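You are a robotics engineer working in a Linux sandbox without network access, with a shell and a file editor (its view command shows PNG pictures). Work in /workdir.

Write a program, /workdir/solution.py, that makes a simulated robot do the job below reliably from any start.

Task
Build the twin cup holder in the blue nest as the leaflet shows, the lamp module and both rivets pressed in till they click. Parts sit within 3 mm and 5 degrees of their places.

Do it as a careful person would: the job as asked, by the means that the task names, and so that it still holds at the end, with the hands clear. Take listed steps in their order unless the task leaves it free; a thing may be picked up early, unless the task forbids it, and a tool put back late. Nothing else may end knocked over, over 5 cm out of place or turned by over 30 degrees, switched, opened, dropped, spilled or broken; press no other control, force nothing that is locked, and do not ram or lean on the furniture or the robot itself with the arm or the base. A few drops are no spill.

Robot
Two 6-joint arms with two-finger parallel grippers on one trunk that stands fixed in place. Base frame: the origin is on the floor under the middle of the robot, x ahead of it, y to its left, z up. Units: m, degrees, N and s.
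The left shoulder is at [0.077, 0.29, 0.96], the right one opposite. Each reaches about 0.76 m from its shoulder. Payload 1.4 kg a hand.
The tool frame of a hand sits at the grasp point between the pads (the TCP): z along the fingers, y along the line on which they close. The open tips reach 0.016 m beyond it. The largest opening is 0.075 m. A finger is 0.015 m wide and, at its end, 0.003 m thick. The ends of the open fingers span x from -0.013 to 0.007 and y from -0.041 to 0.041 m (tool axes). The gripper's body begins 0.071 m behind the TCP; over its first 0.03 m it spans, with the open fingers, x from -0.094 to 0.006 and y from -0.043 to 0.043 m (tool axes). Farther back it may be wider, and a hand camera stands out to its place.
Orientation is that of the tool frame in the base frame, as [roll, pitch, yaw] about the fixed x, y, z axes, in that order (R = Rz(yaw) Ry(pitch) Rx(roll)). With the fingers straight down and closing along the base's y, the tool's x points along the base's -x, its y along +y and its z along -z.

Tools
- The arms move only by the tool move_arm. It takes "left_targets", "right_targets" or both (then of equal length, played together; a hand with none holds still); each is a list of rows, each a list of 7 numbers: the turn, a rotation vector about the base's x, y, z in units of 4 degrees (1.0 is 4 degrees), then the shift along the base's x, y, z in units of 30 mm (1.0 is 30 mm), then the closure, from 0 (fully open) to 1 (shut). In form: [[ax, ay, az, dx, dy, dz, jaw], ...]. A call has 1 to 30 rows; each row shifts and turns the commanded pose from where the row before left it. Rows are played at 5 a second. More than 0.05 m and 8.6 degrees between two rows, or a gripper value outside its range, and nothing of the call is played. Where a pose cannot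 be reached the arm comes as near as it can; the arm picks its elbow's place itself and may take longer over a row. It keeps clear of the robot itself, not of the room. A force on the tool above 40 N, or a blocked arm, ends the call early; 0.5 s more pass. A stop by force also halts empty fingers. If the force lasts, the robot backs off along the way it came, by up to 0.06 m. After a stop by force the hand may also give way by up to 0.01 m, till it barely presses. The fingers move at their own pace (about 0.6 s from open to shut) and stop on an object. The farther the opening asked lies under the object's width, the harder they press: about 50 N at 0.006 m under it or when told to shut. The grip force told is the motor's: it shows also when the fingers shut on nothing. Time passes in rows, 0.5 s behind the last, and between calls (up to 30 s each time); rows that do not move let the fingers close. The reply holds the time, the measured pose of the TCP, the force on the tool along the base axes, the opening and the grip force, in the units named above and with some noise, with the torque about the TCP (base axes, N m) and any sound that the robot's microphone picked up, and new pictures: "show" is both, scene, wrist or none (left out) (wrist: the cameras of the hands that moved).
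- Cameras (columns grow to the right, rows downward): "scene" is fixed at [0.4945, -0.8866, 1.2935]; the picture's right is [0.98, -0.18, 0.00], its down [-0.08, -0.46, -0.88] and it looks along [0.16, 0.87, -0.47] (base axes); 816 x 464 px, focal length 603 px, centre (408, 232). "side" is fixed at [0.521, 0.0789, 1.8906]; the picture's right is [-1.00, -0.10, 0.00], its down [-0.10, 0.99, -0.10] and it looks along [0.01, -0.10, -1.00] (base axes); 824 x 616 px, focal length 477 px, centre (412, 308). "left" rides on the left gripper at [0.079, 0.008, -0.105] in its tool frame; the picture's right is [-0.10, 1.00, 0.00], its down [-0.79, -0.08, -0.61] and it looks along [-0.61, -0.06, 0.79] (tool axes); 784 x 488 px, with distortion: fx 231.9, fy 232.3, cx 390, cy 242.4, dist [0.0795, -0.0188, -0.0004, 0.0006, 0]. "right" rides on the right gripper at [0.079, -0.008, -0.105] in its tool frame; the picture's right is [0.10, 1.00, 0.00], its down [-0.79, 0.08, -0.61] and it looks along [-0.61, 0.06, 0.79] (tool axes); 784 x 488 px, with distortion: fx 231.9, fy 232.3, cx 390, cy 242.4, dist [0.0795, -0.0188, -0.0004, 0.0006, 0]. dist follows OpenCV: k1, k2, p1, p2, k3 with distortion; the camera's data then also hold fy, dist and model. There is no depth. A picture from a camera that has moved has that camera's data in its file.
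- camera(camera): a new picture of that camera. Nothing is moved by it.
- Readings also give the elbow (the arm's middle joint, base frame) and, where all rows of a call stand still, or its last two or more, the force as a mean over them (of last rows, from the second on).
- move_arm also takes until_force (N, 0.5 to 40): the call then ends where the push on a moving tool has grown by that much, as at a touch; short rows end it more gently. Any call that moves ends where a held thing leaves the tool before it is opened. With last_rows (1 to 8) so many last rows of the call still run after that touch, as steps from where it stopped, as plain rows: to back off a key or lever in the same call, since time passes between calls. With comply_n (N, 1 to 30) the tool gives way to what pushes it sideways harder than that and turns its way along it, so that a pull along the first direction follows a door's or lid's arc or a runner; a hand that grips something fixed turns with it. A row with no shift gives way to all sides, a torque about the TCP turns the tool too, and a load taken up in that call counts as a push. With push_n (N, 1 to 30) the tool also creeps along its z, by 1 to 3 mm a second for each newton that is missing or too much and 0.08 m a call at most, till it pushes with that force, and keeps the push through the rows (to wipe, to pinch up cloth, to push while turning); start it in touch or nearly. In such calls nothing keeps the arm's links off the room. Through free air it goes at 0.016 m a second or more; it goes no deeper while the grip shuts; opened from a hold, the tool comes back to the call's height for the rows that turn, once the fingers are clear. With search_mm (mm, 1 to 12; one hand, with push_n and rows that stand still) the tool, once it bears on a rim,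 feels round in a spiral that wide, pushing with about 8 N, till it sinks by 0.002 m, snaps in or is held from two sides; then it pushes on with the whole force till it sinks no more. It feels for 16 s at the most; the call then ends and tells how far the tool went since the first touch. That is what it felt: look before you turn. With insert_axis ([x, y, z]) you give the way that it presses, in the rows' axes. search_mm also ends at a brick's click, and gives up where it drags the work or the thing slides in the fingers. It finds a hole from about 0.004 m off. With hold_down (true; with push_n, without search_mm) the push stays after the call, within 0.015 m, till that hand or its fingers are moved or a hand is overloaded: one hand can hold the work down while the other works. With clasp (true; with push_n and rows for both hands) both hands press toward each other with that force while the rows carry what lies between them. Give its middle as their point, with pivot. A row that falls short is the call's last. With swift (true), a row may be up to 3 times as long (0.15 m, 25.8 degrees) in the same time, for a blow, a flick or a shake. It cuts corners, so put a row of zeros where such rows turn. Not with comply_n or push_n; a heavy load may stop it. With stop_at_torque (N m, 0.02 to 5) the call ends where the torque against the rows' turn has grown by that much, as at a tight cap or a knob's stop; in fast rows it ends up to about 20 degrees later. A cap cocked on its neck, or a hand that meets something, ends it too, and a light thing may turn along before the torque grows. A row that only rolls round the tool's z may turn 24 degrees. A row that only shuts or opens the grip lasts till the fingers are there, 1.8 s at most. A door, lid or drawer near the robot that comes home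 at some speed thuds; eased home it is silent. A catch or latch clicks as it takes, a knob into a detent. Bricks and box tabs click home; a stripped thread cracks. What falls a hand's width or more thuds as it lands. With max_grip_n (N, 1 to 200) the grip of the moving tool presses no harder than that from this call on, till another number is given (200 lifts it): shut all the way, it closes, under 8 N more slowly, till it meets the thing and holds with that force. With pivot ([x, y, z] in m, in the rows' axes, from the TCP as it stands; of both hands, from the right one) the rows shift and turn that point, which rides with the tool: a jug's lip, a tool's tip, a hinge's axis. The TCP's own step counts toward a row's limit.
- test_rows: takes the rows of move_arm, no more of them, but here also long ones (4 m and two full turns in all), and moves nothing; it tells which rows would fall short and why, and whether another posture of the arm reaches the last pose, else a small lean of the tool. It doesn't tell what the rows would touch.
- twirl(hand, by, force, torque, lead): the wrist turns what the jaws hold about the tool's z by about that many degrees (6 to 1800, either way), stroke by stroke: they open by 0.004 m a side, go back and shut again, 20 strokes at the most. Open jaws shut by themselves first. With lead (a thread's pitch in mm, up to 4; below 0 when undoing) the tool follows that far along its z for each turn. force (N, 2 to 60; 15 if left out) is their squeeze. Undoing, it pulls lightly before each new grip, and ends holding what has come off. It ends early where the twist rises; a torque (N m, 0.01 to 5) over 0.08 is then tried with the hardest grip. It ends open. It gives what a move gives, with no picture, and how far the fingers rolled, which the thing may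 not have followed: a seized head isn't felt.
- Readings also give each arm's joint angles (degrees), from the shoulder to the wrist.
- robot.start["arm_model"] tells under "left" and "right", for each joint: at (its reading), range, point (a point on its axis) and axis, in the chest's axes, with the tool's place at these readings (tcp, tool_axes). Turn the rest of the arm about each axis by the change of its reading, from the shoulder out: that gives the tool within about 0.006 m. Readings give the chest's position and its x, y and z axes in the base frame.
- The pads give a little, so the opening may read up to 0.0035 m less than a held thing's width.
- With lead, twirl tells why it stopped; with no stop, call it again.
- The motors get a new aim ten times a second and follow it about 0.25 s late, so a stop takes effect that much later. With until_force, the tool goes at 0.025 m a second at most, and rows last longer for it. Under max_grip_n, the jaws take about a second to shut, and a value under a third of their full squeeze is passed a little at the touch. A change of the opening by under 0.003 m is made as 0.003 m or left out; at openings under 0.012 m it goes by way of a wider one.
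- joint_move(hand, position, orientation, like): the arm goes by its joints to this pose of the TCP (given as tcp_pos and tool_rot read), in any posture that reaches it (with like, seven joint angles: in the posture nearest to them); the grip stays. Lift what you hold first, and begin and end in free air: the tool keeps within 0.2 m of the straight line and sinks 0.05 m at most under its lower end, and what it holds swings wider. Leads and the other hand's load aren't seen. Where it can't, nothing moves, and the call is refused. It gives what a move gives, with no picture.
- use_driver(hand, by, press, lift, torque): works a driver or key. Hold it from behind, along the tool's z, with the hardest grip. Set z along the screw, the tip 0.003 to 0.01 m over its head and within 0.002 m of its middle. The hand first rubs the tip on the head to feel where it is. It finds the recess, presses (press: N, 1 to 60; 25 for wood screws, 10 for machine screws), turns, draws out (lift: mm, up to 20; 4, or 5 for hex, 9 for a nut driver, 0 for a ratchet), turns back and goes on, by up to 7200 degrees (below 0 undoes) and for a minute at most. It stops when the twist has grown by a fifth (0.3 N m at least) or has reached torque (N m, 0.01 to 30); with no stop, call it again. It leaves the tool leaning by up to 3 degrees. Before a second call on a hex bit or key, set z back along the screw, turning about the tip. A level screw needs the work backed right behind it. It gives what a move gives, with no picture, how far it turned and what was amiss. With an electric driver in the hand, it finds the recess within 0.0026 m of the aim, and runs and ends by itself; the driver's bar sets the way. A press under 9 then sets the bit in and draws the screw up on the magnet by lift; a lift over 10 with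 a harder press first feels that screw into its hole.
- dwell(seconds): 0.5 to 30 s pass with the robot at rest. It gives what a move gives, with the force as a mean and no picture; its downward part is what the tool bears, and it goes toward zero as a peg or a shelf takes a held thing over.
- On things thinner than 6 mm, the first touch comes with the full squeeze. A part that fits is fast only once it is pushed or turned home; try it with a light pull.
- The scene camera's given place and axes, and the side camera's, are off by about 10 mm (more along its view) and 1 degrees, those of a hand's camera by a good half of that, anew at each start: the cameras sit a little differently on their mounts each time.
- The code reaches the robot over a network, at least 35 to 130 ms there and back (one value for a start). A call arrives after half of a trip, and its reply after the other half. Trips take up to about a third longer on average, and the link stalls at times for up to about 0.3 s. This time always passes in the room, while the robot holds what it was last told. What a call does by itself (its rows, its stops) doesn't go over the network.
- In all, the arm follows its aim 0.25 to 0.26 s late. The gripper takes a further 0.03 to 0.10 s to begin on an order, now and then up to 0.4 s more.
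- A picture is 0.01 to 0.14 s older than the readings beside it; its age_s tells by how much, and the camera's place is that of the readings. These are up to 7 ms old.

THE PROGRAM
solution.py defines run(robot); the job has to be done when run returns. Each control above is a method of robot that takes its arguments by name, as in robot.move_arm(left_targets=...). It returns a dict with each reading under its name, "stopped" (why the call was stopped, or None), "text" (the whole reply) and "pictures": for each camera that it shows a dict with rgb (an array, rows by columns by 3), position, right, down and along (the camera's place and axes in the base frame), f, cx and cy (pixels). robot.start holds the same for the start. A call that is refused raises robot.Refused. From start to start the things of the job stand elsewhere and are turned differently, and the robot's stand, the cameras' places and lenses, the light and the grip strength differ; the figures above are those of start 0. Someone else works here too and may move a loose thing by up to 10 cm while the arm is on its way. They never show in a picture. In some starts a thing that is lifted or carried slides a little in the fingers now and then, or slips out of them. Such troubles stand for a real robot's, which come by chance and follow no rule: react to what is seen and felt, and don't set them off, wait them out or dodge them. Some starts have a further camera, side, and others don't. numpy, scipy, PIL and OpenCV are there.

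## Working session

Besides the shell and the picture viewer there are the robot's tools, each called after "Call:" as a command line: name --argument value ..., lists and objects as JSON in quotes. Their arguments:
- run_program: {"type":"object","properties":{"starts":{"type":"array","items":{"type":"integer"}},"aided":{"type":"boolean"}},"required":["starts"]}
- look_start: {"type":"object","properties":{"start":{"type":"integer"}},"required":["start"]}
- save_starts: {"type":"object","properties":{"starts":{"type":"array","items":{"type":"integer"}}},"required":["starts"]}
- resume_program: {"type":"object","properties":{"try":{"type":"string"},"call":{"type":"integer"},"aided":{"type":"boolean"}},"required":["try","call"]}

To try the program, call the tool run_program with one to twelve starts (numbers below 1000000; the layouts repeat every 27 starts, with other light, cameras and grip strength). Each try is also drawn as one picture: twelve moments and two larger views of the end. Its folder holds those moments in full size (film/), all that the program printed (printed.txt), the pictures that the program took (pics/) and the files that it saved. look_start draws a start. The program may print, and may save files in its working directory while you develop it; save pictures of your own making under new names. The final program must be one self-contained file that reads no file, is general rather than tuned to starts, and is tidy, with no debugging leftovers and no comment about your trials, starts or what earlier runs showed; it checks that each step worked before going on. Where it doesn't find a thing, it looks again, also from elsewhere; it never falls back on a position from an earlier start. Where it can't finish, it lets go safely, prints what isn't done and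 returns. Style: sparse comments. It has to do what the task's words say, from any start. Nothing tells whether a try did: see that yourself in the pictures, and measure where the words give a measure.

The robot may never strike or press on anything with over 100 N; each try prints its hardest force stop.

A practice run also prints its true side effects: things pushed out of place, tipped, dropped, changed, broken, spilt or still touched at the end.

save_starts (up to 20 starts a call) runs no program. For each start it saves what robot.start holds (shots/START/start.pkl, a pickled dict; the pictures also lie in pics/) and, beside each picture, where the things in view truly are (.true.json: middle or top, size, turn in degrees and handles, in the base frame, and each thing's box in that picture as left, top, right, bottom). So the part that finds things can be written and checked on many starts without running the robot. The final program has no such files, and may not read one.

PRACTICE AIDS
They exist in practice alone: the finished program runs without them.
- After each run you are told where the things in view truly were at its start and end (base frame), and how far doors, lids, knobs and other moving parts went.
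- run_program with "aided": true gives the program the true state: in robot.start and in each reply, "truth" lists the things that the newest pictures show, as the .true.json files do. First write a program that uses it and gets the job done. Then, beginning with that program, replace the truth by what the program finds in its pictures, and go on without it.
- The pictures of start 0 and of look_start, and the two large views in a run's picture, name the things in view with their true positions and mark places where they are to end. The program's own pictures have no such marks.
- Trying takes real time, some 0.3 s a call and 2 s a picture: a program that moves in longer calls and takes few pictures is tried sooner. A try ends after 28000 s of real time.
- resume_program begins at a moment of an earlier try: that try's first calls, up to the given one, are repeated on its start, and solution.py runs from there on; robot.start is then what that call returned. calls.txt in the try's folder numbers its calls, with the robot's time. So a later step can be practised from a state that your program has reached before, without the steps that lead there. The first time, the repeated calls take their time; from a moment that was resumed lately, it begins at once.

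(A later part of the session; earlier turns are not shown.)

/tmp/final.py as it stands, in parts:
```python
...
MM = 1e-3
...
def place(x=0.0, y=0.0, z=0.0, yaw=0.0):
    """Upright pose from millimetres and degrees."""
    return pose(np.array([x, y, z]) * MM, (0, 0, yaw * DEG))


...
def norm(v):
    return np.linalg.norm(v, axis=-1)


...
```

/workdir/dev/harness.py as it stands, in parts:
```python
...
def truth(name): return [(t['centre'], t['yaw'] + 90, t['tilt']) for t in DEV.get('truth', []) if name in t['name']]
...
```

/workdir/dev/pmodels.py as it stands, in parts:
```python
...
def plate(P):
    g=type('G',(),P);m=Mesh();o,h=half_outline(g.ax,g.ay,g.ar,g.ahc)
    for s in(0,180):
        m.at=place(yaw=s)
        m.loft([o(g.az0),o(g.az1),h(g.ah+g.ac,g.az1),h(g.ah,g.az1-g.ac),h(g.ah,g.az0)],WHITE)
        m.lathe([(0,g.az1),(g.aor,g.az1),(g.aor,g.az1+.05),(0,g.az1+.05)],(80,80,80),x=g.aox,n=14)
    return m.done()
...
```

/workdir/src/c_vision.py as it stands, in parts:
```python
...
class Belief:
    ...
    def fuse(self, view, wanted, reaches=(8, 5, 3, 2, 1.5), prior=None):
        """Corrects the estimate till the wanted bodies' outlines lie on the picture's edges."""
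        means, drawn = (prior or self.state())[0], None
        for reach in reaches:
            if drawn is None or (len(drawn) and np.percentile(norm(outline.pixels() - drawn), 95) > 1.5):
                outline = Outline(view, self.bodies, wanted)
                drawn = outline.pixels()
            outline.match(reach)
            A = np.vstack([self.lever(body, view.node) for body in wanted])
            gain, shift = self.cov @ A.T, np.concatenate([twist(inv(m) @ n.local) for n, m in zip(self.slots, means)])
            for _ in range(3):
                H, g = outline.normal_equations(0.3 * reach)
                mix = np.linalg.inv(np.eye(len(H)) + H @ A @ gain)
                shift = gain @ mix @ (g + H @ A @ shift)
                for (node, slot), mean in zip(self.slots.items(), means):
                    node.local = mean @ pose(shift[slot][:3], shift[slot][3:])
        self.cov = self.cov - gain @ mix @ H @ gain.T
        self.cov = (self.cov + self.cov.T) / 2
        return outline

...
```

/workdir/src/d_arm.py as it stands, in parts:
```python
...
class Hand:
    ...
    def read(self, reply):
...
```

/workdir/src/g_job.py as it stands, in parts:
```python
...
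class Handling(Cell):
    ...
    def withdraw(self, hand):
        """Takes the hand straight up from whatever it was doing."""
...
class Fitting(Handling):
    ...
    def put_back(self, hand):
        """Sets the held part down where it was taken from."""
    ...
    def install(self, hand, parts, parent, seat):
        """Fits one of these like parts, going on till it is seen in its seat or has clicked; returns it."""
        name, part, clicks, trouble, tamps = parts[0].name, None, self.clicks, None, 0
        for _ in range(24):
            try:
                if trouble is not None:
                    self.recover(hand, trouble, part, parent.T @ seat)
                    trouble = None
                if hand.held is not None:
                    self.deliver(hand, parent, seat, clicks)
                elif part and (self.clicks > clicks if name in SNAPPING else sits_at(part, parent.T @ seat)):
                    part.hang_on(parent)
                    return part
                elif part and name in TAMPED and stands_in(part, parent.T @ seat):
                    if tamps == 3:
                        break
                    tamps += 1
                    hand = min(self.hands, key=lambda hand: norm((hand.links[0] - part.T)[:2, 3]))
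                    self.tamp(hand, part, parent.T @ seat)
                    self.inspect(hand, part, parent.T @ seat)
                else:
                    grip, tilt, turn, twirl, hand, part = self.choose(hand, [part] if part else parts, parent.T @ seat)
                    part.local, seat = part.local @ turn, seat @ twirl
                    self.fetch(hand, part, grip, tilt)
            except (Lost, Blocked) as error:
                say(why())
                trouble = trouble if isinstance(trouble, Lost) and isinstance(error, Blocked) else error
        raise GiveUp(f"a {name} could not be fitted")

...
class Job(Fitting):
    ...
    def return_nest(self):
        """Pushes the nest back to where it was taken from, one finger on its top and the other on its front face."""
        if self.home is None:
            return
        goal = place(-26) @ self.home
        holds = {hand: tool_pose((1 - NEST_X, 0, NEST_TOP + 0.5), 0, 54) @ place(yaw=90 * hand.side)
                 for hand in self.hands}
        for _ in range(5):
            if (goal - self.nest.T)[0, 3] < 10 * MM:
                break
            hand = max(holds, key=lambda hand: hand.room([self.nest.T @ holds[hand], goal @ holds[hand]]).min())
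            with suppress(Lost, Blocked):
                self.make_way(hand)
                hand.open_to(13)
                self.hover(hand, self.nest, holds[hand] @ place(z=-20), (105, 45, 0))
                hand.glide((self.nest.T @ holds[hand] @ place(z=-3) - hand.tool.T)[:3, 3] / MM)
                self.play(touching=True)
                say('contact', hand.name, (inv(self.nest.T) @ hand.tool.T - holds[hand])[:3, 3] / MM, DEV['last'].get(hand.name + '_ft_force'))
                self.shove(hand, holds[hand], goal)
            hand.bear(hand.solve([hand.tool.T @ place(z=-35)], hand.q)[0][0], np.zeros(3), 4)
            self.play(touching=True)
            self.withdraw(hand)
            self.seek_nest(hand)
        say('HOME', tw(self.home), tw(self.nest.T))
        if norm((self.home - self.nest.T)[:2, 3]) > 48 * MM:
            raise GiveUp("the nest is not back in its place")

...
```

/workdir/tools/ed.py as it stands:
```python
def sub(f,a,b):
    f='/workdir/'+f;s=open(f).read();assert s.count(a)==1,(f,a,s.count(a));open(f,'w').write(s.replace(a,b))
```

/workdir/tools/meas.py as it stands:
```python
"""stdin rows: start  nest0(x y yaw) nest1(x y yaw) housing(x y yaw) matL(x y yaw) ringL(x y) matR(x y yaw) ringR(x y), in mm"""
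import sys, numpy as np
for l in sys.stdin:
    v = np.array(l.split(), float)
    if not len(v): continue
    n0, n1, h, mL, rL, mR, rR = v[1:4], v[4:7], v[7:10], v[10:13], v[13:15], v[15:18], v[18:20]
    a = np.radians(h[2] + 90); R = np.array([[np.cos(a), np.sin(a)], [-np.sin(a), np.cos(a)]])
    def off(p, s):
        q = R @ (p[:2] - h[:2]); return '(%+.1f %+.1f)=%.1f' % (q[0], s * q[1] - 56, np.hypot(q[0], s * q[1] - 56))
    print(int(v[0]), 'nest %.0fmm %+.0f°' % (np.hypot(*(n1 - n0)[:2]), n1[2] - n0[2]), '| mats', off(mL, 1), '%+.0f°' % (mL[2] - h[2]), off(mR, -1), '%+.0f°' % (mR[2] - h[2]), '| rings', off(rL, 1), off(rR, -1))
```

```bash
cd /workdir && python3 - <<'E'
exec(open('/workdir/tools/ed.py').read())
sub('src/g_job.py', "        goal = place(-26) @ self.home\n", "        # Far out, the nest stays a little shorter of its place, so that the hands still reach the plate.\n        goal = place(-np.clip((self.home[0, 3] / MM - 520) / 5, 14, 26)) @ self.home\n")
sub('src/g_job.py', '''            if hand.held is not None:
                self.put_back(hand)
            self.withdraw(hand)
''', '''            for _ in range(3):
                if hand.held is not None:
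                    with suppress(Lost, Blocked):
                        self.put_back(hand)
            self.withdraw(hand)
''')
E
python3 - <<'E'
import glob,json,re,numpy as np
for d in sorted(sum((glob.glob('/workdir/runs/'+a) for a in ('037*','040*','044*','045*')),[])):
    log=open(d+'/log.txt').read()
    ev=re.findall(r'\[(\d+) \d+s\] (LOST \w+|NOTE put back \w+)',log)
    T=[json.loads(l) for l in open(d+'/truth.txt')]
    boards=[np.array(x['centre'][:2]) for c,t in T for x in t if 'board' in x['name']]
    mv=[np.ptp([b for b in boards if s*(b[1]-.08)>0] or [[0,0]],axis=0).max()*1000 for s in(1,-1)]
    g=int(re.search(r'\[(\d+) \d+s\] gap',log)[1])
    n=[np.array(x['centre'][:2]) for c,t in T if c<g for x in t if 'nest' in x['name']]
    nm=np.linalg.norm(n[-1]-n[0])*1000
    if ev or max(mv)>2 or nm>3: print(d[-11:],'nest moved before grip %.0f'%nm,'boards',np.round(mv),[' '.join(e) for e in ev][:5])
E
```

```text
/037_start1 nest moved before grip 0 boards [0 0] ['38 LOST mat']
037_start23 nest moved before grip 59 boards [0 0] ['9 LOST nest']
040_start30 nest moved before grip 0 boards [0 0] ['48 LOST mat']
040_start41 nest moved before grip 0 boards [0 0] ['205 LOST housing']
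040_start43 nest moved before grip 0 boards [0 0] ['30 LOST housing']
040_start52 nest moved before grip 0 boards [0 0] ['28 LOST housing']
044_start56 nest moved before grip 0 boards [0 0] ['37 LOST mat']
044_start70 nest moved before grip 0 boards [0 0] ['199 LOST plate']
045_start11 nest moved before grip 0 boards [0 0] ['153 LOST lamp']
045_start24 nest moved before grip 0 boards [0 0] ['170 LOST lamp', '176 LOST lamp']
```

```bash
cd /workdir && python3 tools/final.py && python3 -m py_compile solution.py && mkdir -p old/c12 && cp src/*.py old/c12/ && cp solution.py old/c12/final_solution.txt; grep -n "#" solution.py
```

```text
undefined set()
unused globals set()
unused attrs set()
long lines []
1670 lines
157:# Shapes in millimetres: x points away from the robot, y along the holder, z up from the face a part rests on.
615:# The joints stick, so every fine pose is approached with each joint running the same way.
962:            # The rest of the table tells whether it is the hand that is off or the thing.
1062:# A grip is x, y, the height of the lowest fingertip corner, the azimuth and the width, in the part's frame.
1063:# Then come the extra opening, the heights over the seat at which a part enters and is surely in, its symmetry,
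1064:# and how far off a seated part may seem in a picture.
1546:                # As it slides, the nest turns square to the jaws.
1560:        # Far out, the nest stays a little shorter of its place, so that the hands still reach the plate.
```

Call:
run_program --starts '[77,78,79,80,93,94,95,96,97,98,99,100]'

```text
start 77: the program ran to its end; ended at 744 s after 316 calls; force stops 0; side effects: none; picture: runs/046_start77/film.png
truly, at the start (base frame, m): assembly nest middle [0.655, 0.082, 0.749], turned -91.0 degrees; holder housing middle [0.678, 0.388, 0.798], turned -88.0 degrees; trim plate middle [0.685, -0.202, 0.773], turned -88.0 degrees; well mat middle [0.541, 0.47, 0.774], turned -88.0 degrees; light ring middle [0.545, 0.359, 0.773], turned -88.0 degrees; centring finger middle [0.449, 0.469, 0.774], turned -88.0 degrees; centring finger middle [0.451, 0.414, 0.774], turned -88.0 degrees; centring finger middle [0.453, 0.36, 0.774], turned -88.0 degrees; well mat middle [0.548, -0.119, 0.774], turned -88.0 degrees; light ring middle [0.551, -0.23, 0.773], turned -88.0 degrees; centring finger middle [0.455, -0.12, 0.774], turned -88.0 degrees; centring finger middle [0.457, -0.175, 0.774], turned -88.0 degrees; centring finger middle [0.459, -0.229, 0.774], turned -88.0 degrees; push rivet middle [0.549, 0.273, 0.758], turned -88.0 degrees; push rivet middle [0.554, -0.316, 0.758], turned -88.0 degrees; lamp module middle [0.468, -0.294, 0.761], turned -88.0 degrees
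truly, at the end (base frame, m): assembly nest middle [0.685, 0.071, 0.749], turned -97.0 degrees; holder housing middle [0.684, 0.072, 0.784], turned -97.0 degrees; trim plate middle [0.684, 0.072, 0.82], turned -97.0 degrees; well mat middle [0.689, 0.127, 0.764], turned -96.0 degrees; light ring middle [0.69, 0.127, 0.81], turned -77.0 degrees; centring finger middle [0.724, 0.102, 0.794], turned -127.0 degrees; centring finger middle [0.652, 0.11, 0.794], turned 113.0 degrees; centring finger middle [0.696, 0.169, 0.794], turned -7.0 degrees; well mat middle [0.676, 0.016, 0.764], turned -97.0 degrees; light ring middle [0.677, 0.016, 0.81], turned -6.0 degrees; centring finger middle [0.716, 0.033, 0.794], turned -67.0 degrees; centring finger middle [0.644, 0.042, 0.794], turned 53.0 degrees; centring finger middle [0.672, -0.025, 0.794], turned 173.0 degrees; push rivet middle [0.722, 0.067, 0.821], turned -127.0 degrees; push rivet middle [0.647, 0.076, 0.821], turned -52.0 degrees; lamp module middle [0.684, 0.072, 0.805], turned -96.0 degrees
The cup holder is built.

start 78: the program ran to its end; ended at 699 s after 298 calls; force stops 1, the hardest at 40 N; side effects: none; picture: runs/046_start78/film.png
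truly, at the start (base frame, m): assembly nest middle [0.644, 0.092, 0.749], turned -93.0 degrees; holder housing middle [0.692, 0.374, 0.798], turned -91.0 degrees; trim plate middle [0.684, -0.211, 0.773], turned -94.0 degrees; well mat middle [0.56, 0.464, 0.774], turned -91.0 degrees; light ring middle [0.558, 0.353, 0.773], turned -91.0 degrees; centring finger middle [0.468, 0.469, 0.774], turned -91.0 degrees; centring finger middle [0.467, 0.414, 0.774], turned -91.0 degrees; centring finger middle [0.465, 0.359, 0.774], turned -91.0 degrees; well mat middle [0.557, -0.114, 0.774], turned -94.0 degrees; light ring middle [0.549, -0.225, 0.773], turned -94.0 degrees; centring finger middle [0.466, -0.104, 0.774], turned -94.0 degrees; centring finger middle [0.461, -0.159, 0.774], turned -94.0 degrees; centring finger middle [0.457, -0.214, 0.774], turned -94.0 degrees; push rivet middle [0.556, 0.267, 0.758], turned -91.0 degrees; push rivet middle [0.542, -0.311, 0.758], turned -94.0 degrees; lamp module middle [0.458, -0.279, 0.761], turned -94.0 degrees
truly, at the end (base frame, m): assembly nest middle [0.62, 0.087, 0.749], turned -93.0 degrees; holder housing middle [0.62, 0.087, 0.784], turned -93.0 degrees; trim plate middle [0.619, 0.087, 0.82], turned -93.0 degrees; well mat middle [0.621, 0.143, 0.764], turned -93.0 degrees; light ring middle [0.622, 0.142, 0.81], turned -92.0 degrees; centring finger middle [0.658, 0.12, 0.794], turned -123.0 degrees; centring finger middle [0.585, 0.124, 0.794], turned 117.0 degrees; centring finger middle [0.624, 0.185, 0.794], turned -3.0 degrees; well mat middle [0.615, 0.032, 0.764], turned -93.0 degrees; light ring middle [0.617, 0.032, 0.81], turned -7.0 degrees; centring finger middle [0.582, 0.055, 0.794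], turned 57.0 degrees; centring finger middle [0.654, 0.051, 0.794], turned -63.0 degrees; centring finger middle [0.615, -0.01, 0.794], turned 177.0 degrees; push rivet middle [0.658, 0.085, 0.821], turned -138.0 degrees; push rivet middle [0.582, 0.089, 0.821], turned -48.0 degrees; lamp module middle [0.62, 0.087, 0.805], turned -92.0 degrees
The cup holder is built.

start 79: the program ran to its end; ended at 815 s after 344 calls; force stops 0; side effects: none; picture: runs/046_start79/film.png
truly, at the start (base frame, m): assembly nest middle [0.64, 0.029, 0.749], turned -89.0 degrees; holder housing middle [0.677, 0.334, 0.798], turned -89.0 degrees; trim plate middle [0.679, -0.247, 0.773], turned -87.0 degrees; well mat middle [0.541, 0.418, 0.774], turned -89.0 degrees; light ring middle [0.543, 0.307, 0.773], turned -89.0 degrees; centring finger middle [0.448, 0.419, 0.774], turned -89.0 degrees; centring finger middle [0.45, 0.364, 0.774], turned -89.0 degrees; centring finger middle [0.451, 0.309, 0.774], turned -89.0 degrees; well mat middle [0.541, -0.166, 0.774], turned -87.0 degrees; light ring middle [0.546, -0.277, 0.773], turned -87.0 degrees; centring finger middle [0.449, -0.168, 0.774], turned -87.0 degrees; centring finger middle [0.451, -0.223, 0.774], turned -87.0 degrees; centring finger middle [0.454, -0.278, 0.774], turned -87.0 degrees; push rivet middle [0.545, 0.221, 0.758], turned -89.0 degrees; push rivet middle [0.551, -0.363, 0.758], turned -87.0 degrees; lamp module middle [0.464, -0.342, 0.761], turned -87.0 degrees
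truly, at the end (base frame, m): assembly nest middle [0.618, 0.043, 0.749], turned -95.0 degrees; holder housing middle [0.617, 0.044, 0.784], turned -95.0 degrees; trim plate middle [0.617, 0.044, 0.82], turned -95.0 degrees; well mat middle [0.62, 0.1, 0.764], turned -94.0 degrees; light ring middle [0.623, 0.1, 0.81], turned -93.0 degrees; centring finger middle [0.656, 0.075, 0.794], turned -125.0 degrees; centring finger middle [0.583, 0.081, 0.794], turned 115.0 degrees; centring finger middle [0.625, 0.141, 0.794], turned -5.0 degrees; well mat middle [0.611, -0.012, 0.764], turned -95.0 degrees; light ring middle [0.612, -0.011, 0.81], turned -3.0 degrees; centring finger middle [0.651, 0.006, 0.794], turned -65.0 degrees; centring finger middle [0.609, -0.054, 0.794], turned 175.0 degrees; push rivet middle [0.655, 0.04, 0.82], turned -126.0 degrees; push rivet middle [0.579, 0.047, 0.821], turned -50.0 degrees; lamp module middle [0.617, 0.044, 0.805], turned -94.0 degrees; holder parts board middle [0.585, -0.251, 0.754], turned -87.0 degrees
The cup holder is built.

start 80: the program ran to its end; ended at 693 s after 298 calls; force stops 0; side effects: none; picture: runs/046_start80/film.png
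truly, at the start (base frame, m): assembly nest middle [0.64, 0.14, 0.749], turned -90.0 degrees; holder housing middle [0.685, 0.42, 0.798], turned -91.0 degrees; trim plate middle [0.686, -0.142, 0.773], turned -92.0 degrees; well mat middle [0.552, 0.51, 0.774], turned -91.0 degrees; light ring middle [0.55, 0.399, 0.773], turned -91.0 degrees; centring finger middle [0.46, 0.515, 0.774], turned -91.0 degrees; centring finger middle [0.459, 0.46, 0.774], turned -91.0 degrees; centring finger middle [0.458, 0.405, 0.774], turned -91.0 degrees; well mat middle [0.556, -0.049, 0.774], turned -92.0 degrees; light ring middle [0.551, -0.16, 0.773], turned -92.0 degrees; centring finger middle [0.464, -0.042, 0.774], turned -92.0 degrees; centring finger middle [0.462, -0.097, 0.774], turned -92.0 degrees; centring finger middle [0.459, -0.152, 0.774], turned -92.0 degrees; push rivet middle [0.549, 0.313, 0.758], turned -91.0 degrees; push rivet middle [0.548, -0.246, 0.758], turned -92.0 degrees; lamp module middle [0.463, -0.217, 0.761], turned -92.0 degrees
truly, at the end (base frame, m): assembly nest middle [0.617, 0.136, 0.749], turned -97.0 degrees; holder housing middle [0.617, 0.136, 0.784], turned -96.0 degrees; trim plate middle [0.616, 0.136, 0.82], turned -96.0 degrees; well mat middle [0.621, 0.192, 0.764], turned -96.0 degrees; light ring middle [0.622, 0.192, 0.81], turned -114.0 degrees; centring finger middle [0.657, 0.167, 0.794], turned -126.0 degrees; centring finger middle [0.584, 0.175, 0.794], turned 113.0 degrees; centring finger middle [0.628, 0.234, 0.794], turned -6.0 degrees; well mat middle [0.609, 0.081, 0.764], turned -97.0 degrees; light ring middle [0.611, 0.08, 0.81], turned -67.0 degrees; centring finger middle [0.649, 0.098, 0.794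], turned -66.0 degrees; centring finger middle [0.576, 0.106, 0.794], turned 54.0 degrees; centring finger middle [0.605, 0.039, 0.794], turned 173.0 degrees; push rivet middle [0.655, 0.132, 0.821], turned -126.0 degrees; push rivet middle [0.579, 0.141, 0.821], turned -52.0 degrees; lamp module middle [0.616, 0.136, 0.805], turned -97.0 degrees
The cup holder is built.

start 93: the program ran to its end; ended at 765 s after 322 calls; force stops 0; side effects: none; picture: runs/046_start93/film.png
truly, at the start (base frame, m): assembly nest middle [0.692, 0.096, 0.749], turned -82.0 degrees; holder housing middle [0.685, 0.409, 0.798], turned -86.0 degrees; trim plate middle [0.69, -0.215, 0.773], turned -95.0 degrees; well mat middle [0.544, 0.486, 0.774], turned -86.0 degrees; light ring middle [0.553, 0.375, 0.773], turned -86.0 degrees; centring finger middle [0.452, 0.482, 0.774], turned -86.0 degrees; centring finger middle [0.457, 0.427, 0.774], turned -86.0 degrees; centring finger middle [0.461, 0.372, 0.774], turned -86.0 degrees; well mat middle [0.565, -0.116, 0.774], turned -95.0 degrees; light ring middle [0.555, -0.227, 0.773], turned -95.0 degrees; centring finger middle [0.473, -0.105, 0.774], turned -95.0 degrees; centring finger middle [0.468, -0.16, 0.774], turned -95.0 degrees; centring finger middle [0.463, -0.214, 0.774], turned -95.0 degrees; push rivet middle [0.559, 0.289, 0.758], turned -86.0 degrees; push rivet middle [0.547, -0.312, 0.758], turned -95.0 degrees; lamp module middle [0.464, -0.28, 0.761], turned -95.0 degrees
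truly, at the end (base frame, m): assembly nest middle [0.667, 0.093, 0.749], turned -94.0 degrees; holder housing middle [0.667, 0.093, 0.784], turned -94.0 degrees; trim plate middle [0.667, 0.093, 0.82], turned -94.0 degrees; well mat middle [0.669, 0.148, 0.764], turned -94.0 degrees; light ring middle [0.67, 0.147, 0.81], turned -94.0 degrees; centring finger middle [0.706, 0.125, 0.794], turned -124.0 degrees; centring finger middle [0.633, 0.13, 0.794], turned 117.0 degrees; centring finger middle [0.674, 0.191, 0.794], turned -4.0 degrees; well mat middle [0.662, 0.037, 0.764], turned -94.0 degrees; light ring middle [0.664, 0.038, 0.81], turned -4.0 degrees; centring finger middle [0.628, 0.06, 0.794], turned 56.0 degrees; centring finger middle [0.701, 0.055, 0.794], turned -64.0 degrees; centring finger middle [0.66, -0.005, 0.794], turned 176.0 degrees; push rivet middle [0.705, 0.09, 0.821], turned -125.0 degrees; push rivet middle [0.629, 0.095, 0.821], turned -49.0 degrees; lamp module middle [0.667, 0.093, 0.805], turned -94.0 degrees
The cup holder is built.

start 94: the program ran to its end; ended at 710 s after 312 calls; force stops 0; side effects: none; picture: runs/046_start94/film.png
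truly, at the start (base frame, m): assembly nest middle [0.668, -0.013, 0.749], turned -91.0 degrees; holder housing middle [0.686, 0.298, 0.798], turned -82.0 degrees; trim plate middle [0.667, -0.295, 0.773], turned -92.0 degrees; well mat middle [0.541, 0.365, 0.774], turned -82.0 degrees; light ring middle [0.556, 0.255, 0.773], turned -82.0 degrees; centring finger middle [0.449, 0.355, 0.774], turned -82.0 degrees; centring finger middle [0.457, 0.3, 0.774], turned -82.0 degrees; centring finger middle [0.464, 0.246, 0.774], turned -82.0 degrees; well mat middle [0.536, -0.204, 0.774], turned -92.0 degrees; light ring middle [0.532, -0.315, 0.773], turned -92.0 degrees; centring finger middle [0.444, -0.198, 0.774], turned -92.0 degrees; centring finger middle [0.442, -0.253, 0.774], turned -92.0 degrees; centring finger middle [0.44, -0.308, 0.774], turned -92.0 degrees; push rivet middle [0.568, 0.17, 0.758], turned -82.0 degrees; push rivet middle [0.53, -0.401, 0.758], turned -92.0 degrees; lamp module middle [0.445, -0.373, 0.761], turned -92.0 degrees
truly, at the end (base frame, m): assembly nest middle [0.646, -0.009, 0.749], turned -92.0 degrees; holder housing middle [0.646, -0.009, 0.784], turned -92.0 degrees; trim plate middle [0.645, -0.009, 0.82], turned -92.0 degrees; well mat middle [0.645, 0.047, 0.764], turned -92.0 degrees; light ring middle [0.648, 0.046, 0.81], turned -91.0 degrees; centring finger middle [0.683, 0.024, 0.794], turned -122.0 degrees; centring finger middle [0.61, 0.027, 0.794], turned 118.0 degrees; centring finger middle [0.648, 0.089, 0.794], turned -2.0 degrees; well mat middle [0.642, -0.065, 0.764], turned -92.0 degrees; light ring middle [0.643, -0.065, 0.81], turned -56.0 degrees; centring finger middle [0.681, -0.045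, 0.794], turned -62.0 degrees; centring finger middle [0.608, -0.043, 0.794], turned 58.0 degrees; centring finger middle [0.642, -0.107, 0.794], turned 178.0 degrees; push rivet middle [0.684, -0.01, 0.821], turned -122.0 degrees; push rivet middle [0.608, -0.008, 0.821], turned -62.0 degrees; lamp module middle [0.646, -0.009, 0.805], turned -91.0 degrees
The cup holder is built.

start 95: the program ran to its end; ended at 809 s after 321 calls; force stops 0; side effects: none; picture: runs/046_start95/film.png
truly, at the start (base frame, m): assembly nest middle [0.603, -0.021, 0.749], turned -93.0 degrees; holder housing middle [0.629, 0.279, 0.798], turned -98.0 degrees; trim plate middle [0.613, -0.31, 0.773], turned -89.0 degrees; well mat middle [0.508, 0.383, 0.774], turned -98.0 degrees; light ring middle [0.493, 0.273, 0.773], turned -98.0 degrees; centring finger middle [0.417, 0.399, 0.774], turned -98.0 degrees; centring finger middle [0.41, 0.344, 0.774], turned -98.0 degrees; centring finger middle [0.402, 0.29, 0.774], turned -98.0 degrees; well mat middle [0.478, -0.224, 0.774], turned -89.0 degrees; light ring middle [0.479, -0.335, 0.773], turned -89.0 degrees; centring finger middle [0.386, -0.222, 0.774], turned -89.0 degrees; centring finger middle [0.386, -0.277, 0.774], turned -89.0 degrees; centring finger middle [0.387, -0.332, 0.774], turned -89.0 degrees; push rivet middle [0.482, 0.188, 0.758], turned -98.0 degrees; push rivet middle [0.48, -0.421, 0.758], turned -89.0 degrees; lamp module middle [0.393, -0.397, 0.761], turned -89.0 degrees
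truly, at the end (base frame, m): assembly nest middle [0.594, -0.008, 0.749], turned -95.0 degrees; holder housing middle [0.593, -0.008, 0.784], turned -95.0 degrees; trim plate middle [0.593, -0.008, 0.82], turned -94.0 degrees; well mat middle [0.596, 0.048, 0.764], turned -95.0 degrees; light ring middle [0.596, 0.049, 0.81], turned -64.0 degrees; centring finger middle [0.632, 0.023, 0.794], turned -125.0 degrees; centring finger middle [0.559, 0.029, 0.794], turned 115.0 degrees; centring finger middle [0.6, 0.09, 0.794], turned -5.0 degrees; well mat middle [0.587, -0.064, 0.764], turned -95.0 degrees; light ring middle [0.588, -0.064, 0.81], turned -4.0 degrees; centring finger middle [0.626, -0.046, 0.794], turned -65.0 degrees; centring finger middle [0.553, -0.04, 0.794], turned 55.0 degrees; centring finger middle [0.585, -0.106, 0.794], turned 175.0 degrees; push rivet middle [0.631, -0.011, 0.821], turned -125.0 degrees; push rivet middle [0.555, -0.005, 0.821], turned -50.0 degrees; lamp module middle [0.593, -0.008, 0.805], turned -95.0 degrees
The cup holder is built.

start 96: the program ran to its end; ended at 641 s after 275 calls; force stops 0; side effects: none; picture: runs/046_start96/film.png
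truly, at the start (base frame, m): assembly nest middle [0.563, -0.006, 0.749], turned -94.0 degrees; holder housing middle [0.575, 0.288, 0.798], turned -92.0 degrees; trim plate middle [0.593, -0.288, 0.773], turned -88.0 degrees; well mat middle [0.445, 0.38, 0.774], turned -92.0 degrees; light ring middle [0.441, 0.269, 0.773], turned -92.0 degrees; centring finger middle [0.353, 0.386, 0.774], turned -92.0 degrees; centring finger middle [0.351, 0.331, 0.774], turned -92.0 degrees; centring finger middle [0.349, 0.277, 0.774], turned -92.0 degrees; well mat middle [0.456, -0.206, 0.774], turned -88.0 degrees; light ring middle [0.46, -0.317, 0.773], turned -88.0 degrees; centring finger middle [0.363, -0.206, 0.774], turned -88.0 degrees; centring finger middle [0.365, -0.261, 0.774], turned -88.0 degrees; centring finger middle [0.367, -0.316, 0.774], turned -88.0 degrees; push rivet middle [0.437, 0.183, 0.758], turned -92.0 degrees; push rivet middle [0.463, -0.403, 0.758], turned -88.0 degrees; lamp module middle [0.376, -0.381, 0.761], turned -88.0 degrees
truly, at the end (base frame, m): assembly nest middle [0.544, -0.003, 0.749], turned -93.0 degrees; holder housing middle [0.543, -0.003, 0.784], turned -93.0 degrees; trim plate middle [0.543, -0.003, 0.82], turned -93.0 degrees; well mat middle [0.544, 0.053, 0.764], turned -93.0 degrees; light ring middle [0.545, 0.053, 0.81], turned -62.0 degrees; centring finger middle [0.581, 0.03, 0.794], turned -123.0 degrees; centring finger middle [0.508, 0.033, 0.794], turned 117.0 degrees; centring finger middle [0.548, 0.095, 0.794], turned -3.0 degrees; well mat middle [0.538, -0.059, 0.764], turned -93.0 degrees; light ring middle [0.539, -0.06, 0.81], turned -61.0 degrees; centring finger middle [0.577, -0.039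, 0.794], turned -63.0 degrees; centring finger middle [0.504, -0.036, 0.794], turned 57.0 degrees; centring finger middle [0.538, -0.101, 0.794], turned 177.0 degrees; push rivet middle [0.581, -0.005, 0.821], turned -123.0 degrees; push rivet middle [0.505, -0.001, 0.821], turned -93.0 degrees; lamp module middle [0.543, -0.003, 0.805], turned -93.0 degrees
The cup holder is built.

start 97: the program ran to its end; ended at 677 s after 300 calls; force stops 0; side effects: none; picture: runs/046_start97/film.png
truly, at the start (base frame, m): assembly nest middle [0.647, -0.014, 0.749], turned -82.0 degrees; holder housing middle [0.675, 0.269, 0.798], turned -94.0 degrees; trim plate middle [0.707, -0.298, 0.773], turned -91.0 degrees; well mat middle [0.548, 0.365, 0.774], turned -94.0 degrees; light ring middle [0.54, 0.254, 0.773], turned -94.0 degrees; centring finger middle [0.456, 0.374, 0.774], turned -94.0 degrees; centring finger middle [0.452, 0.319, 0.774], turned -94.0 degrees; centring finger middle [0.448, 0.264, 0.774], turned -94.0 degrees; well mat middle [0.574, -0.208, 0.774], turned -91.0 degrees; light ring middle [0.572, -0.319, 0.773], turned -91.0 degrees; centring finger middle [0.482, -0.203, 0.774], turned -91.0 degrees; centring finger middle [0.481, -0.258, 0.774], turned -91.0 degrees; centring finger middle [0.48, -0.313, 0.774], turned -91.0 degrees; push rivet middle [0.534, 0.168, 0.758], turned -94.0 degrees; push rivet middle [0.571, -0.405, 0.758], turned -91.0 degrees; lamp module middle [0.485, -0.379, 0.761], turned -91.0 degrees
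truly, at the end (base frame, m): assembly nest middle [0.63, -0.019, 0.749], turned -93.0 degrees; holder housing middle [0.63, -0.019, 0.784], turned -94.0 degrees; trim plate middle [0.63, -0.019, 0.82], turned -94.0 degrees; well mat middle [0.632, 0.036, 0.764], turned -94.0 degrees; light ring middle [0.633, 0.036, 0.81], turned -60.0 degrees; centring finger middle [0.668, 0.013, 0.794], turned -124.0 degrees; centring finger middle [0.595, 0.017, 0.794], turned 116.0 degrees; centring finger middle [0.636, 0.079, 0.794], turned -4.0 degrees; well mat middle [0.624, -0.075, 0.764], turned -94.0 degrees; light ring middle [0.626, -0.076, 0.81], turned -123.0 degrees; centring finger middle [0.664, -0.056, 0.794], turned -64.0 degrees; centring finger middle [0.59, -0.052, 0.794], turned 56.0 degrees; centring finger middle [0.623, -0.117, 0.794], turned 176.0 degrees; push rivet middle [0.668, -0.022, 0.821], turned -139.0 degrees; push rivet middle [0.592, -0.017, 0.821], turned -93.0 degrees; lamp module middle [0.63, -0.019, 0.805], turned -94.0 degrees
The cup holder is built.

start 98: the program ran to its end; ended at 718 s after 303 calls; force stops 0; side effects: none; picture: runs/046_start98/film.png
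truly, at the start (base frame, m): assembly nest middle [0.59, -0.01, 0.749], turned -90.0 degrees; holder housing middle [0.636, 0.266, 0.798], turned -91.0 degrees; trim plate middle [0.637, -0.301, 0.773], turned -94.0 degrees; well mat middle [0.504, 0.355, 0.774], turned -91.0 degrees; light ring middle [0.502, 0.244, 0.773], turned -91.0 degrees; centring finger middle [0.412, 0.36, 0.774], turned -91.0 degrees; centring finger middle [0.411, 0.305, 0.774], turned -91.0 degrees; centring finger middle [0.41, 0.25, 0.774], turned -91.0 degrees; well mat middle [0.509, -0.206, 0.774], turned -94.0 degrees; light ring middle [0.501, -0.316, 0.773], turned -94.0 degrees; centring finger middle [0.417, -0.196, 0.774], turned -94.0 degrees; centring finger middle [0.413, -0.251, 0.774], turned -94.0 degrees; centring finger middle [0.41, -0.306, 0.774], turned -94.0 degrees; push rivet middle [0.5, 0.158, 0.758], turned -91.0 degrees; push rivet middle [0.495, -0.402, 0.758], turned -94.0 degrees; lamp module middle [0.411, -0.371, 0.761], turned -94.0 degrees
truly, at the end (base frame, m): assembly nest middle [0.576, -0.002, 0.749], turned -84.0 degrees; holder housing middle [0.575, -0.002, 0.784], turned -84.0 degrees; trim plate middle [0.575, -0.002, 0.82], turned -84.0 degrees; well mat middle [0.568, 0.053, 0.764], turned -84.0 degrees; light ring middle [0.569, 0.054, 0.81], turned -55.0 degrees; centring finger middle [0.608, 0.036, 0.794], turned -114.0 degrees; centring finger middle [0.535, 0.028, 0.794], turned 126.0 degrees; centring finger middle [0.565, 0.095, 0.794], turned 6.0 degrees; well mat middle [0.579, -0.058, 0.764], turned -84.0 degrees; light ring middle [0.581, -0.058, 0.81], turned 7.0 degrees; centring finger middle [0.615, -0.033, 0.794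], turned -54.0 degrees; centring finger middle [0.542, -0.04, 0.794], turned 66.0 degrees; centring finger middle [0.585, -0.1, 0.794], turned -174.0 degrees; push rivet middle [0.613, 0.002, 0.821], turned -114.0 degrees; push rivet middle [0.538, -0.006, 0.821], turned -84.0 degrees; lamp module middle [0.576, -0.002, 0.805], turned -84.0 degrees
The cup holder is built.

start 99: the program ran to its end; ended at 760 s after 321 calls; force stops 0; side effects: none; picture: runs/046_start99/film.png
truly, at the start (base frame, m): assembly nest middle [0.613, -0.013, 0.749], turned -79.0 degrees; holder housing middle [0.63, 0.284, 0.798], turned -87.0 degrees; trim plate middle [0.639, -0.298, 0.773], turned -86.0 degrees; well mat middle [0.491, 0.362, 0.774], turned -87.0 degrees; light ring middle [0.498, 0.251, 0.773], turned -87.0 degrees; centring finger middle [0.399, 0.36, 0.774], turned -87.0 degrees; centring finger middle [0.402, 0.305, 0.774], turned -87.0 degrees; centring finger middle [0.405, 0.25, 0.774], turned -87.0 degrees; well mat middle [0.499, -0.22, 0.774], turned -86.0 degrees; light ring middle [0.507, -0.331, 0.773], turned -86.0 degrees; centring finger middle [0.407, -0.224, 0.774], turned -86.0 degrees; centring finger middle [0.411, -0.279, 0.774], turned -86.0 degrees; centring finger middle [0.415, -0.333, 0.774], turned -86.0 degrees; push rivet middle [0.503, 0.166, 0.758], turned -87.0 degrees; push rivet middle [0.513, -0.417, 0.758], turned -86.0 degrees; lamp module middle [0.425, -0.398, 0.761], turned -86.0 degrees
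truly, at the end (base frame, m): assembly nest middle [0.589, -0.022, 0.749], turned -82.0 degrees; holder housing middle [0.588, -0.022, 0.784], turned -82.0 degrees; trim plate middle [0.588, -0.022, 0.82], turned -82.0 degrees; well mat middle [0.579, 0.033, 0.764], turned -82.0 degrees; light ring middle [0.58, 0.034, 0.81], turned -52.0 degrees; centring finger middle [0.619, 0.017, 0.794], turned -112.0 degrees; centring finger middle [0.546, 0.007, 0.794], turned 128.0 degrees; centring finger middle [0.574, 0.075, 0.794], turned 8.0 degrees; well mat middle [0.594, -0.078, 0.764], turned -83.0 degrees; light ring middle [0.594, -0.078, 0.81], turned -51.0 degrees; centring finger middle [0.628, -0.052, 0.794], turned -52.0 degrees; centring finger middle [0.556, -0.061, 0.794], turned 68.0 degrees; centring finger middle [0.601, -0.12, 0.794], turned -172.0 degrees; push rivet middle [0.626, -0.017, 0.821], turned -113.0 degrees; push rivet middle [0.55, -0.027, 0.821], turned -82.0 degrees; lamp module middle [0.588, -0.022, 0.805], turned -82.0 degrees
The cup holder is built.

start 100: the program ran to its end; ended at 660 s after 288 calls; force stops 1, the hardest at 40 N; side effects: none; picture: runs/046_start100/film.png
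truly, at the start (base frame, m): assembly nest middle [0.59, -0.06, 0.749], turned -90.0 degrees; holder housing middle [0.626, 0.217, 0.798], turned -92.0 degrees; trim plate middle [0.644, -0.338, 0.773], turned -91.0 degrees; well mat middle [0.496, 0.308, 0.774], turned -92.0 degrees; light ring middle [0.492, 0.197, 0.773], turned -92.0 degrees; centring finger middle [0.404, 0.314, 0.774], turned -92.0 degrees; centring finger middle [0.402, 0.259, 0.774], turned -92.0 degrees; centring finger middle [0.4, 0.204, 0.774], turned -92.0 degrees; well mat middle [0.511, -0.249, 0.774], turned -91.0 degrees; light ring middle [0.51, -0.36, 0.773], turned -91.0 degrees; centring finger middle [0.419, -0.245, 0.774], turned -91.0 degrees; centring finger middle [0.418, -0.3, 0.774], turned -91.0 degrees; centring finger middle [0.418, -0.355, 0.774], turned -91.0 degrees; push rivet middle [0.489, 0.111, 0.758], turned -92.0 degrees; push rivet middle [0.509, -0.446, 0.758], turned -91.0 degrees; lamp module middle [0.423, -0.42, 0.761], turned -91.0 degrees
truly, at the end (base frame, m): assembly nest middle [0.582, -0.051, 0.749], turned -83.0 degrees; holder housing middle [0.581, -0.051, 0.784], turned -83.0 degrees; trim plate middle [0.581, -0.051, 0.82], turned -83.0 degrees; well mat middle [0.572, 0.004, 0.764], turned -82.0 degrees; light ring middle [0.573, 0.004, 0.81], turned -50.0 degrees; centring finger middle [0.613, -0.013, 0.794], turned -113.0 degrees; centring finger middle [0.54, -0.021, 0.794], turned 127.0 degrees; centring finger middle [0.569, 0.046, 0.794], turned 7.0 degrees; well mat middle [0.586, -0.107, 0.764], turned -83.0 degrees; light ring middle [0.587, -0.107, 0.81], turned -54.0 degrees; centring finger middle [0.621, -0.081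, 0.794], turned -53.0 degrees; centring finger middle [0.549, -0.09, 0.794], turned 67.0 degrees; centring finger middle [0.593, -0.149, 0.794], turned -173.0 degrees; push rivet middle [0.619, -0.047, 0.821], turned -129.0 degrees; push rivet middle [0.543, -0.056, 0.821], turned -83.0 degrees; lamp module middle [0.581, -0.051, 0.805], turned -83.0 degrees
The cup holder is built.
```

```bash
cd /workdir; python3 tools/meas.py <<'E'
77 655 82 -91 685 71 -97 684 72 -97 689 127 -96 690 127 676 16 -97 677 16
78 644 92 -93 620 87 -93 620 87 -93 621 143 -93 622 142 615 32 -93 617 32
79 640 29 -89 618 43 -95 617 44 -95 620 100 -94 623 100 611 -12 -95 612 -11
80 640 140 -90 617 136 -97 617 136 -96 621 192 -96 622 192 609 81 -97 611 80
93 692 96 -82 667 93 -94 667 93 -94 669 148 -94 670 147 662 37 -94 664 38
94 668 -13 -91 646 -9 -92 646 -9 -92 645 47 -92 648 46 642 -65 -92 643 -65
95 603 -21 -93 594 -8 -95 593 -8 -95 596 48 -95 596 49 587 -64 -95 588 -64
96 563 -6 -94 544 -3 -93 543 -3 -93 544 53 -93 545 53 538 -59 -93 539 -60
97 647 -14 -82 630 -19 -93 630 -19 -94 632 36 -94 633 36 624 -75 -94 626 -76
98 590 -10 -90 576 -2 -84 575 -2 -84 568 53 -84 569 54 579 -58 -84 581 -58
99 613 -13 -79 589 -22 -82 588 -22 -82 579 33 -82 580 34 594 -78 -83 594 -78
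100 590 -60 -90 582 -51 -83 581 -51 -83 572 4 -82 573 4 586 -107 -83 587 -107
E
for s in 77 78 79 80 93 94 95 96 97 98 99 100; do echo -n "$s: "; grep -v "s move_arm$\|s joint_move$" runs/046_start$s/calls.txt | head -3 | tr '\n' ';'; echo; done; python3 - <<'E'
import json
for c,t in map(json.loads,open('/workdir/runs/037_start23/truth.txt')):
    n=[(x['centre'],x['yaw']) for x in t if 'nest' in x['name']]
    if c<14 and n: print(c,n)
E
```

```text
77 nest 32mm -6° | mats (-1.7 -0.8)=1.9 +1° (-1.1 +0.6)=1.2 +0° | rings (-0.7 -0.7)=1.0 (-0.1 +0.4)=0.5
78 nest 25mm +0° | mats (-1.9 -0.0)=1.9 +0° (-2.1 -0.8)=2.3 +0° | rings (-0.9 -1.0)=1.3 (-0.1 -0.9)=0.9
79 nest 26mm -6° | mats (-1.9 +0.0)=1.9 +1° (-1.1 +0.3)=1.1 +0° | rings (+1.1 +0.3)=1.1 (-0.2 -0.8)=0.8
80 nest 23mm -7° | mats (-1.9 +0.1)=1.9 +0° (-2.2 -0.5)=2.3 -1° | rings (-0.9 +0.2)=0.9 (-0.1 +0.3)=0.3
93 nest 25mm -12° | mats (-1.8 -1.0)=2.1 +0° (-1.1 +0.2)=1.1 +0° | rings (-0.8 -1.9)=2.1 (+0.8 -0.9)=1.3
94 nest 22mm -1° | mats (-3.0 -0.1)=3.0 +0° (-2.0 +0.1)=2.0 +0° | rings (+0.1 -1.0)=1.0 (-1.0 +0.1)=1.0
95 nest 16mm -2° | mats (-1.9 +0.0)=1.9 +0° (-1.1 +0.3)=1.1 +0° | rings (-2.0 +1.0)=2.2 (-0.1 +0.2)=0.2
96 nest 19mm +1° | mats (-1.9 -0.0)=1.9 +0° (-2.1 +0.2)=2.1 +0° | rings (-0.9 +0.0)=0.9 (-1.0 +1.1)=1.5
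97 nest 18mm -11° | mats (-1.8 -1.0)=2.1 +0° (-2.1 +0.3)=2.1 +0° | rings (-0.8 -0.9)=1.3 (-0.0 +1.1)=1.1
98 nest 16mm +6° | mats (-1.2 -0.6)=1.3 +0° (-1.9 +0.1)=1.9 +0° | rings (-0.1 +0.3)=0.3 (+0.1 +0.3)=0.3
99 nest 26mm -3° | mats (-1.3 -0.3)=1.3 +0° (-1.9 +0.3)=1.9 -1° | rings (-0.1 +0.6)=0.6 (-1.9 +0.3)=1.9
100 nest 12mm +7° | mats (-2.2 -0.3)=2.3 +1° (-1.9 +0.2)=1.9 +0° | rings (-1.2 -0.4)=1.3 (-0.9 +0.3)=0.9
77: 
78: 
79: 
80: 
93: 
94: 
95: 
96: 
97: 
98: 
99: 
100: 
1 [([0.655, 0.082, 0.749], -91.0)]
2 [([0.655, 0.082, 0.749], -91.0)]
3 [([0.655, 0.082, 0.749], -91.0)]
4 [([0.655, 0.082, 0.749], -91.0)]
5 [([0.655, 0.082, 0.749], -91.0)]
6 [([0.655, 0.082, 0.749], -91.0)]
7 [([0.655, 0.082, 0.749], -91.0)]
8 [([0.655, 0.082, 0.749], -91.0)]
9 [([0.713, 0.073, 0.749], -104.0)]
10 [([0.713, 0.073, 0.749], -104.0)]
11 [([0.713, 0.073, 0.749], -104.0)]
12 [([0.713, 0.073, 0.749], -104.0)]
13 [([0.713, 0.073, 0.749], -104.0)]
```

View /workdir/runs/046_start77/film.png

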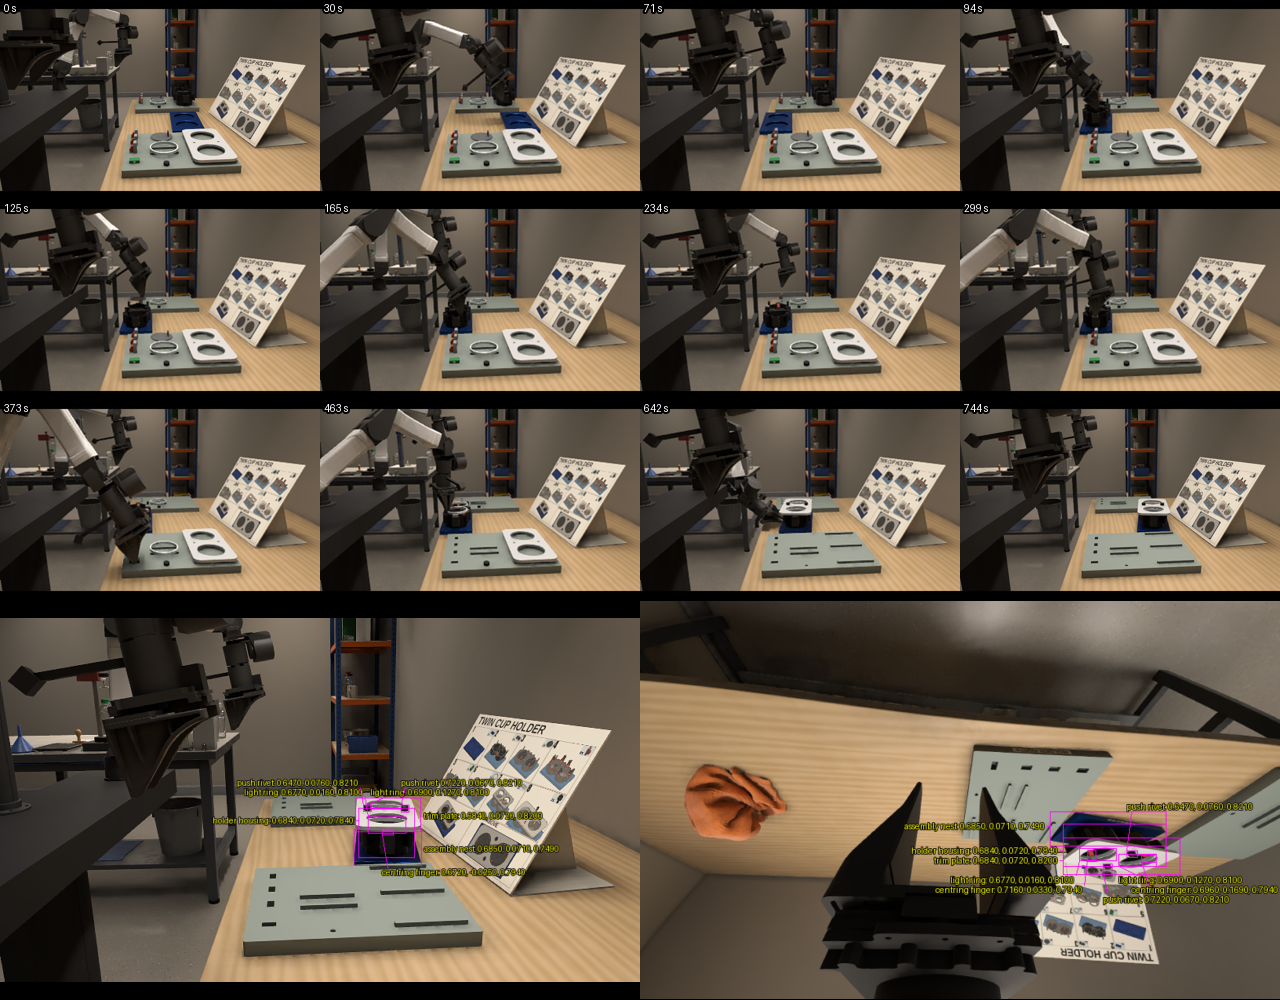

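```bash
cd /workdir; cmp solution.py old/c12/final_solution.txt && echo same
```

```text
same
```

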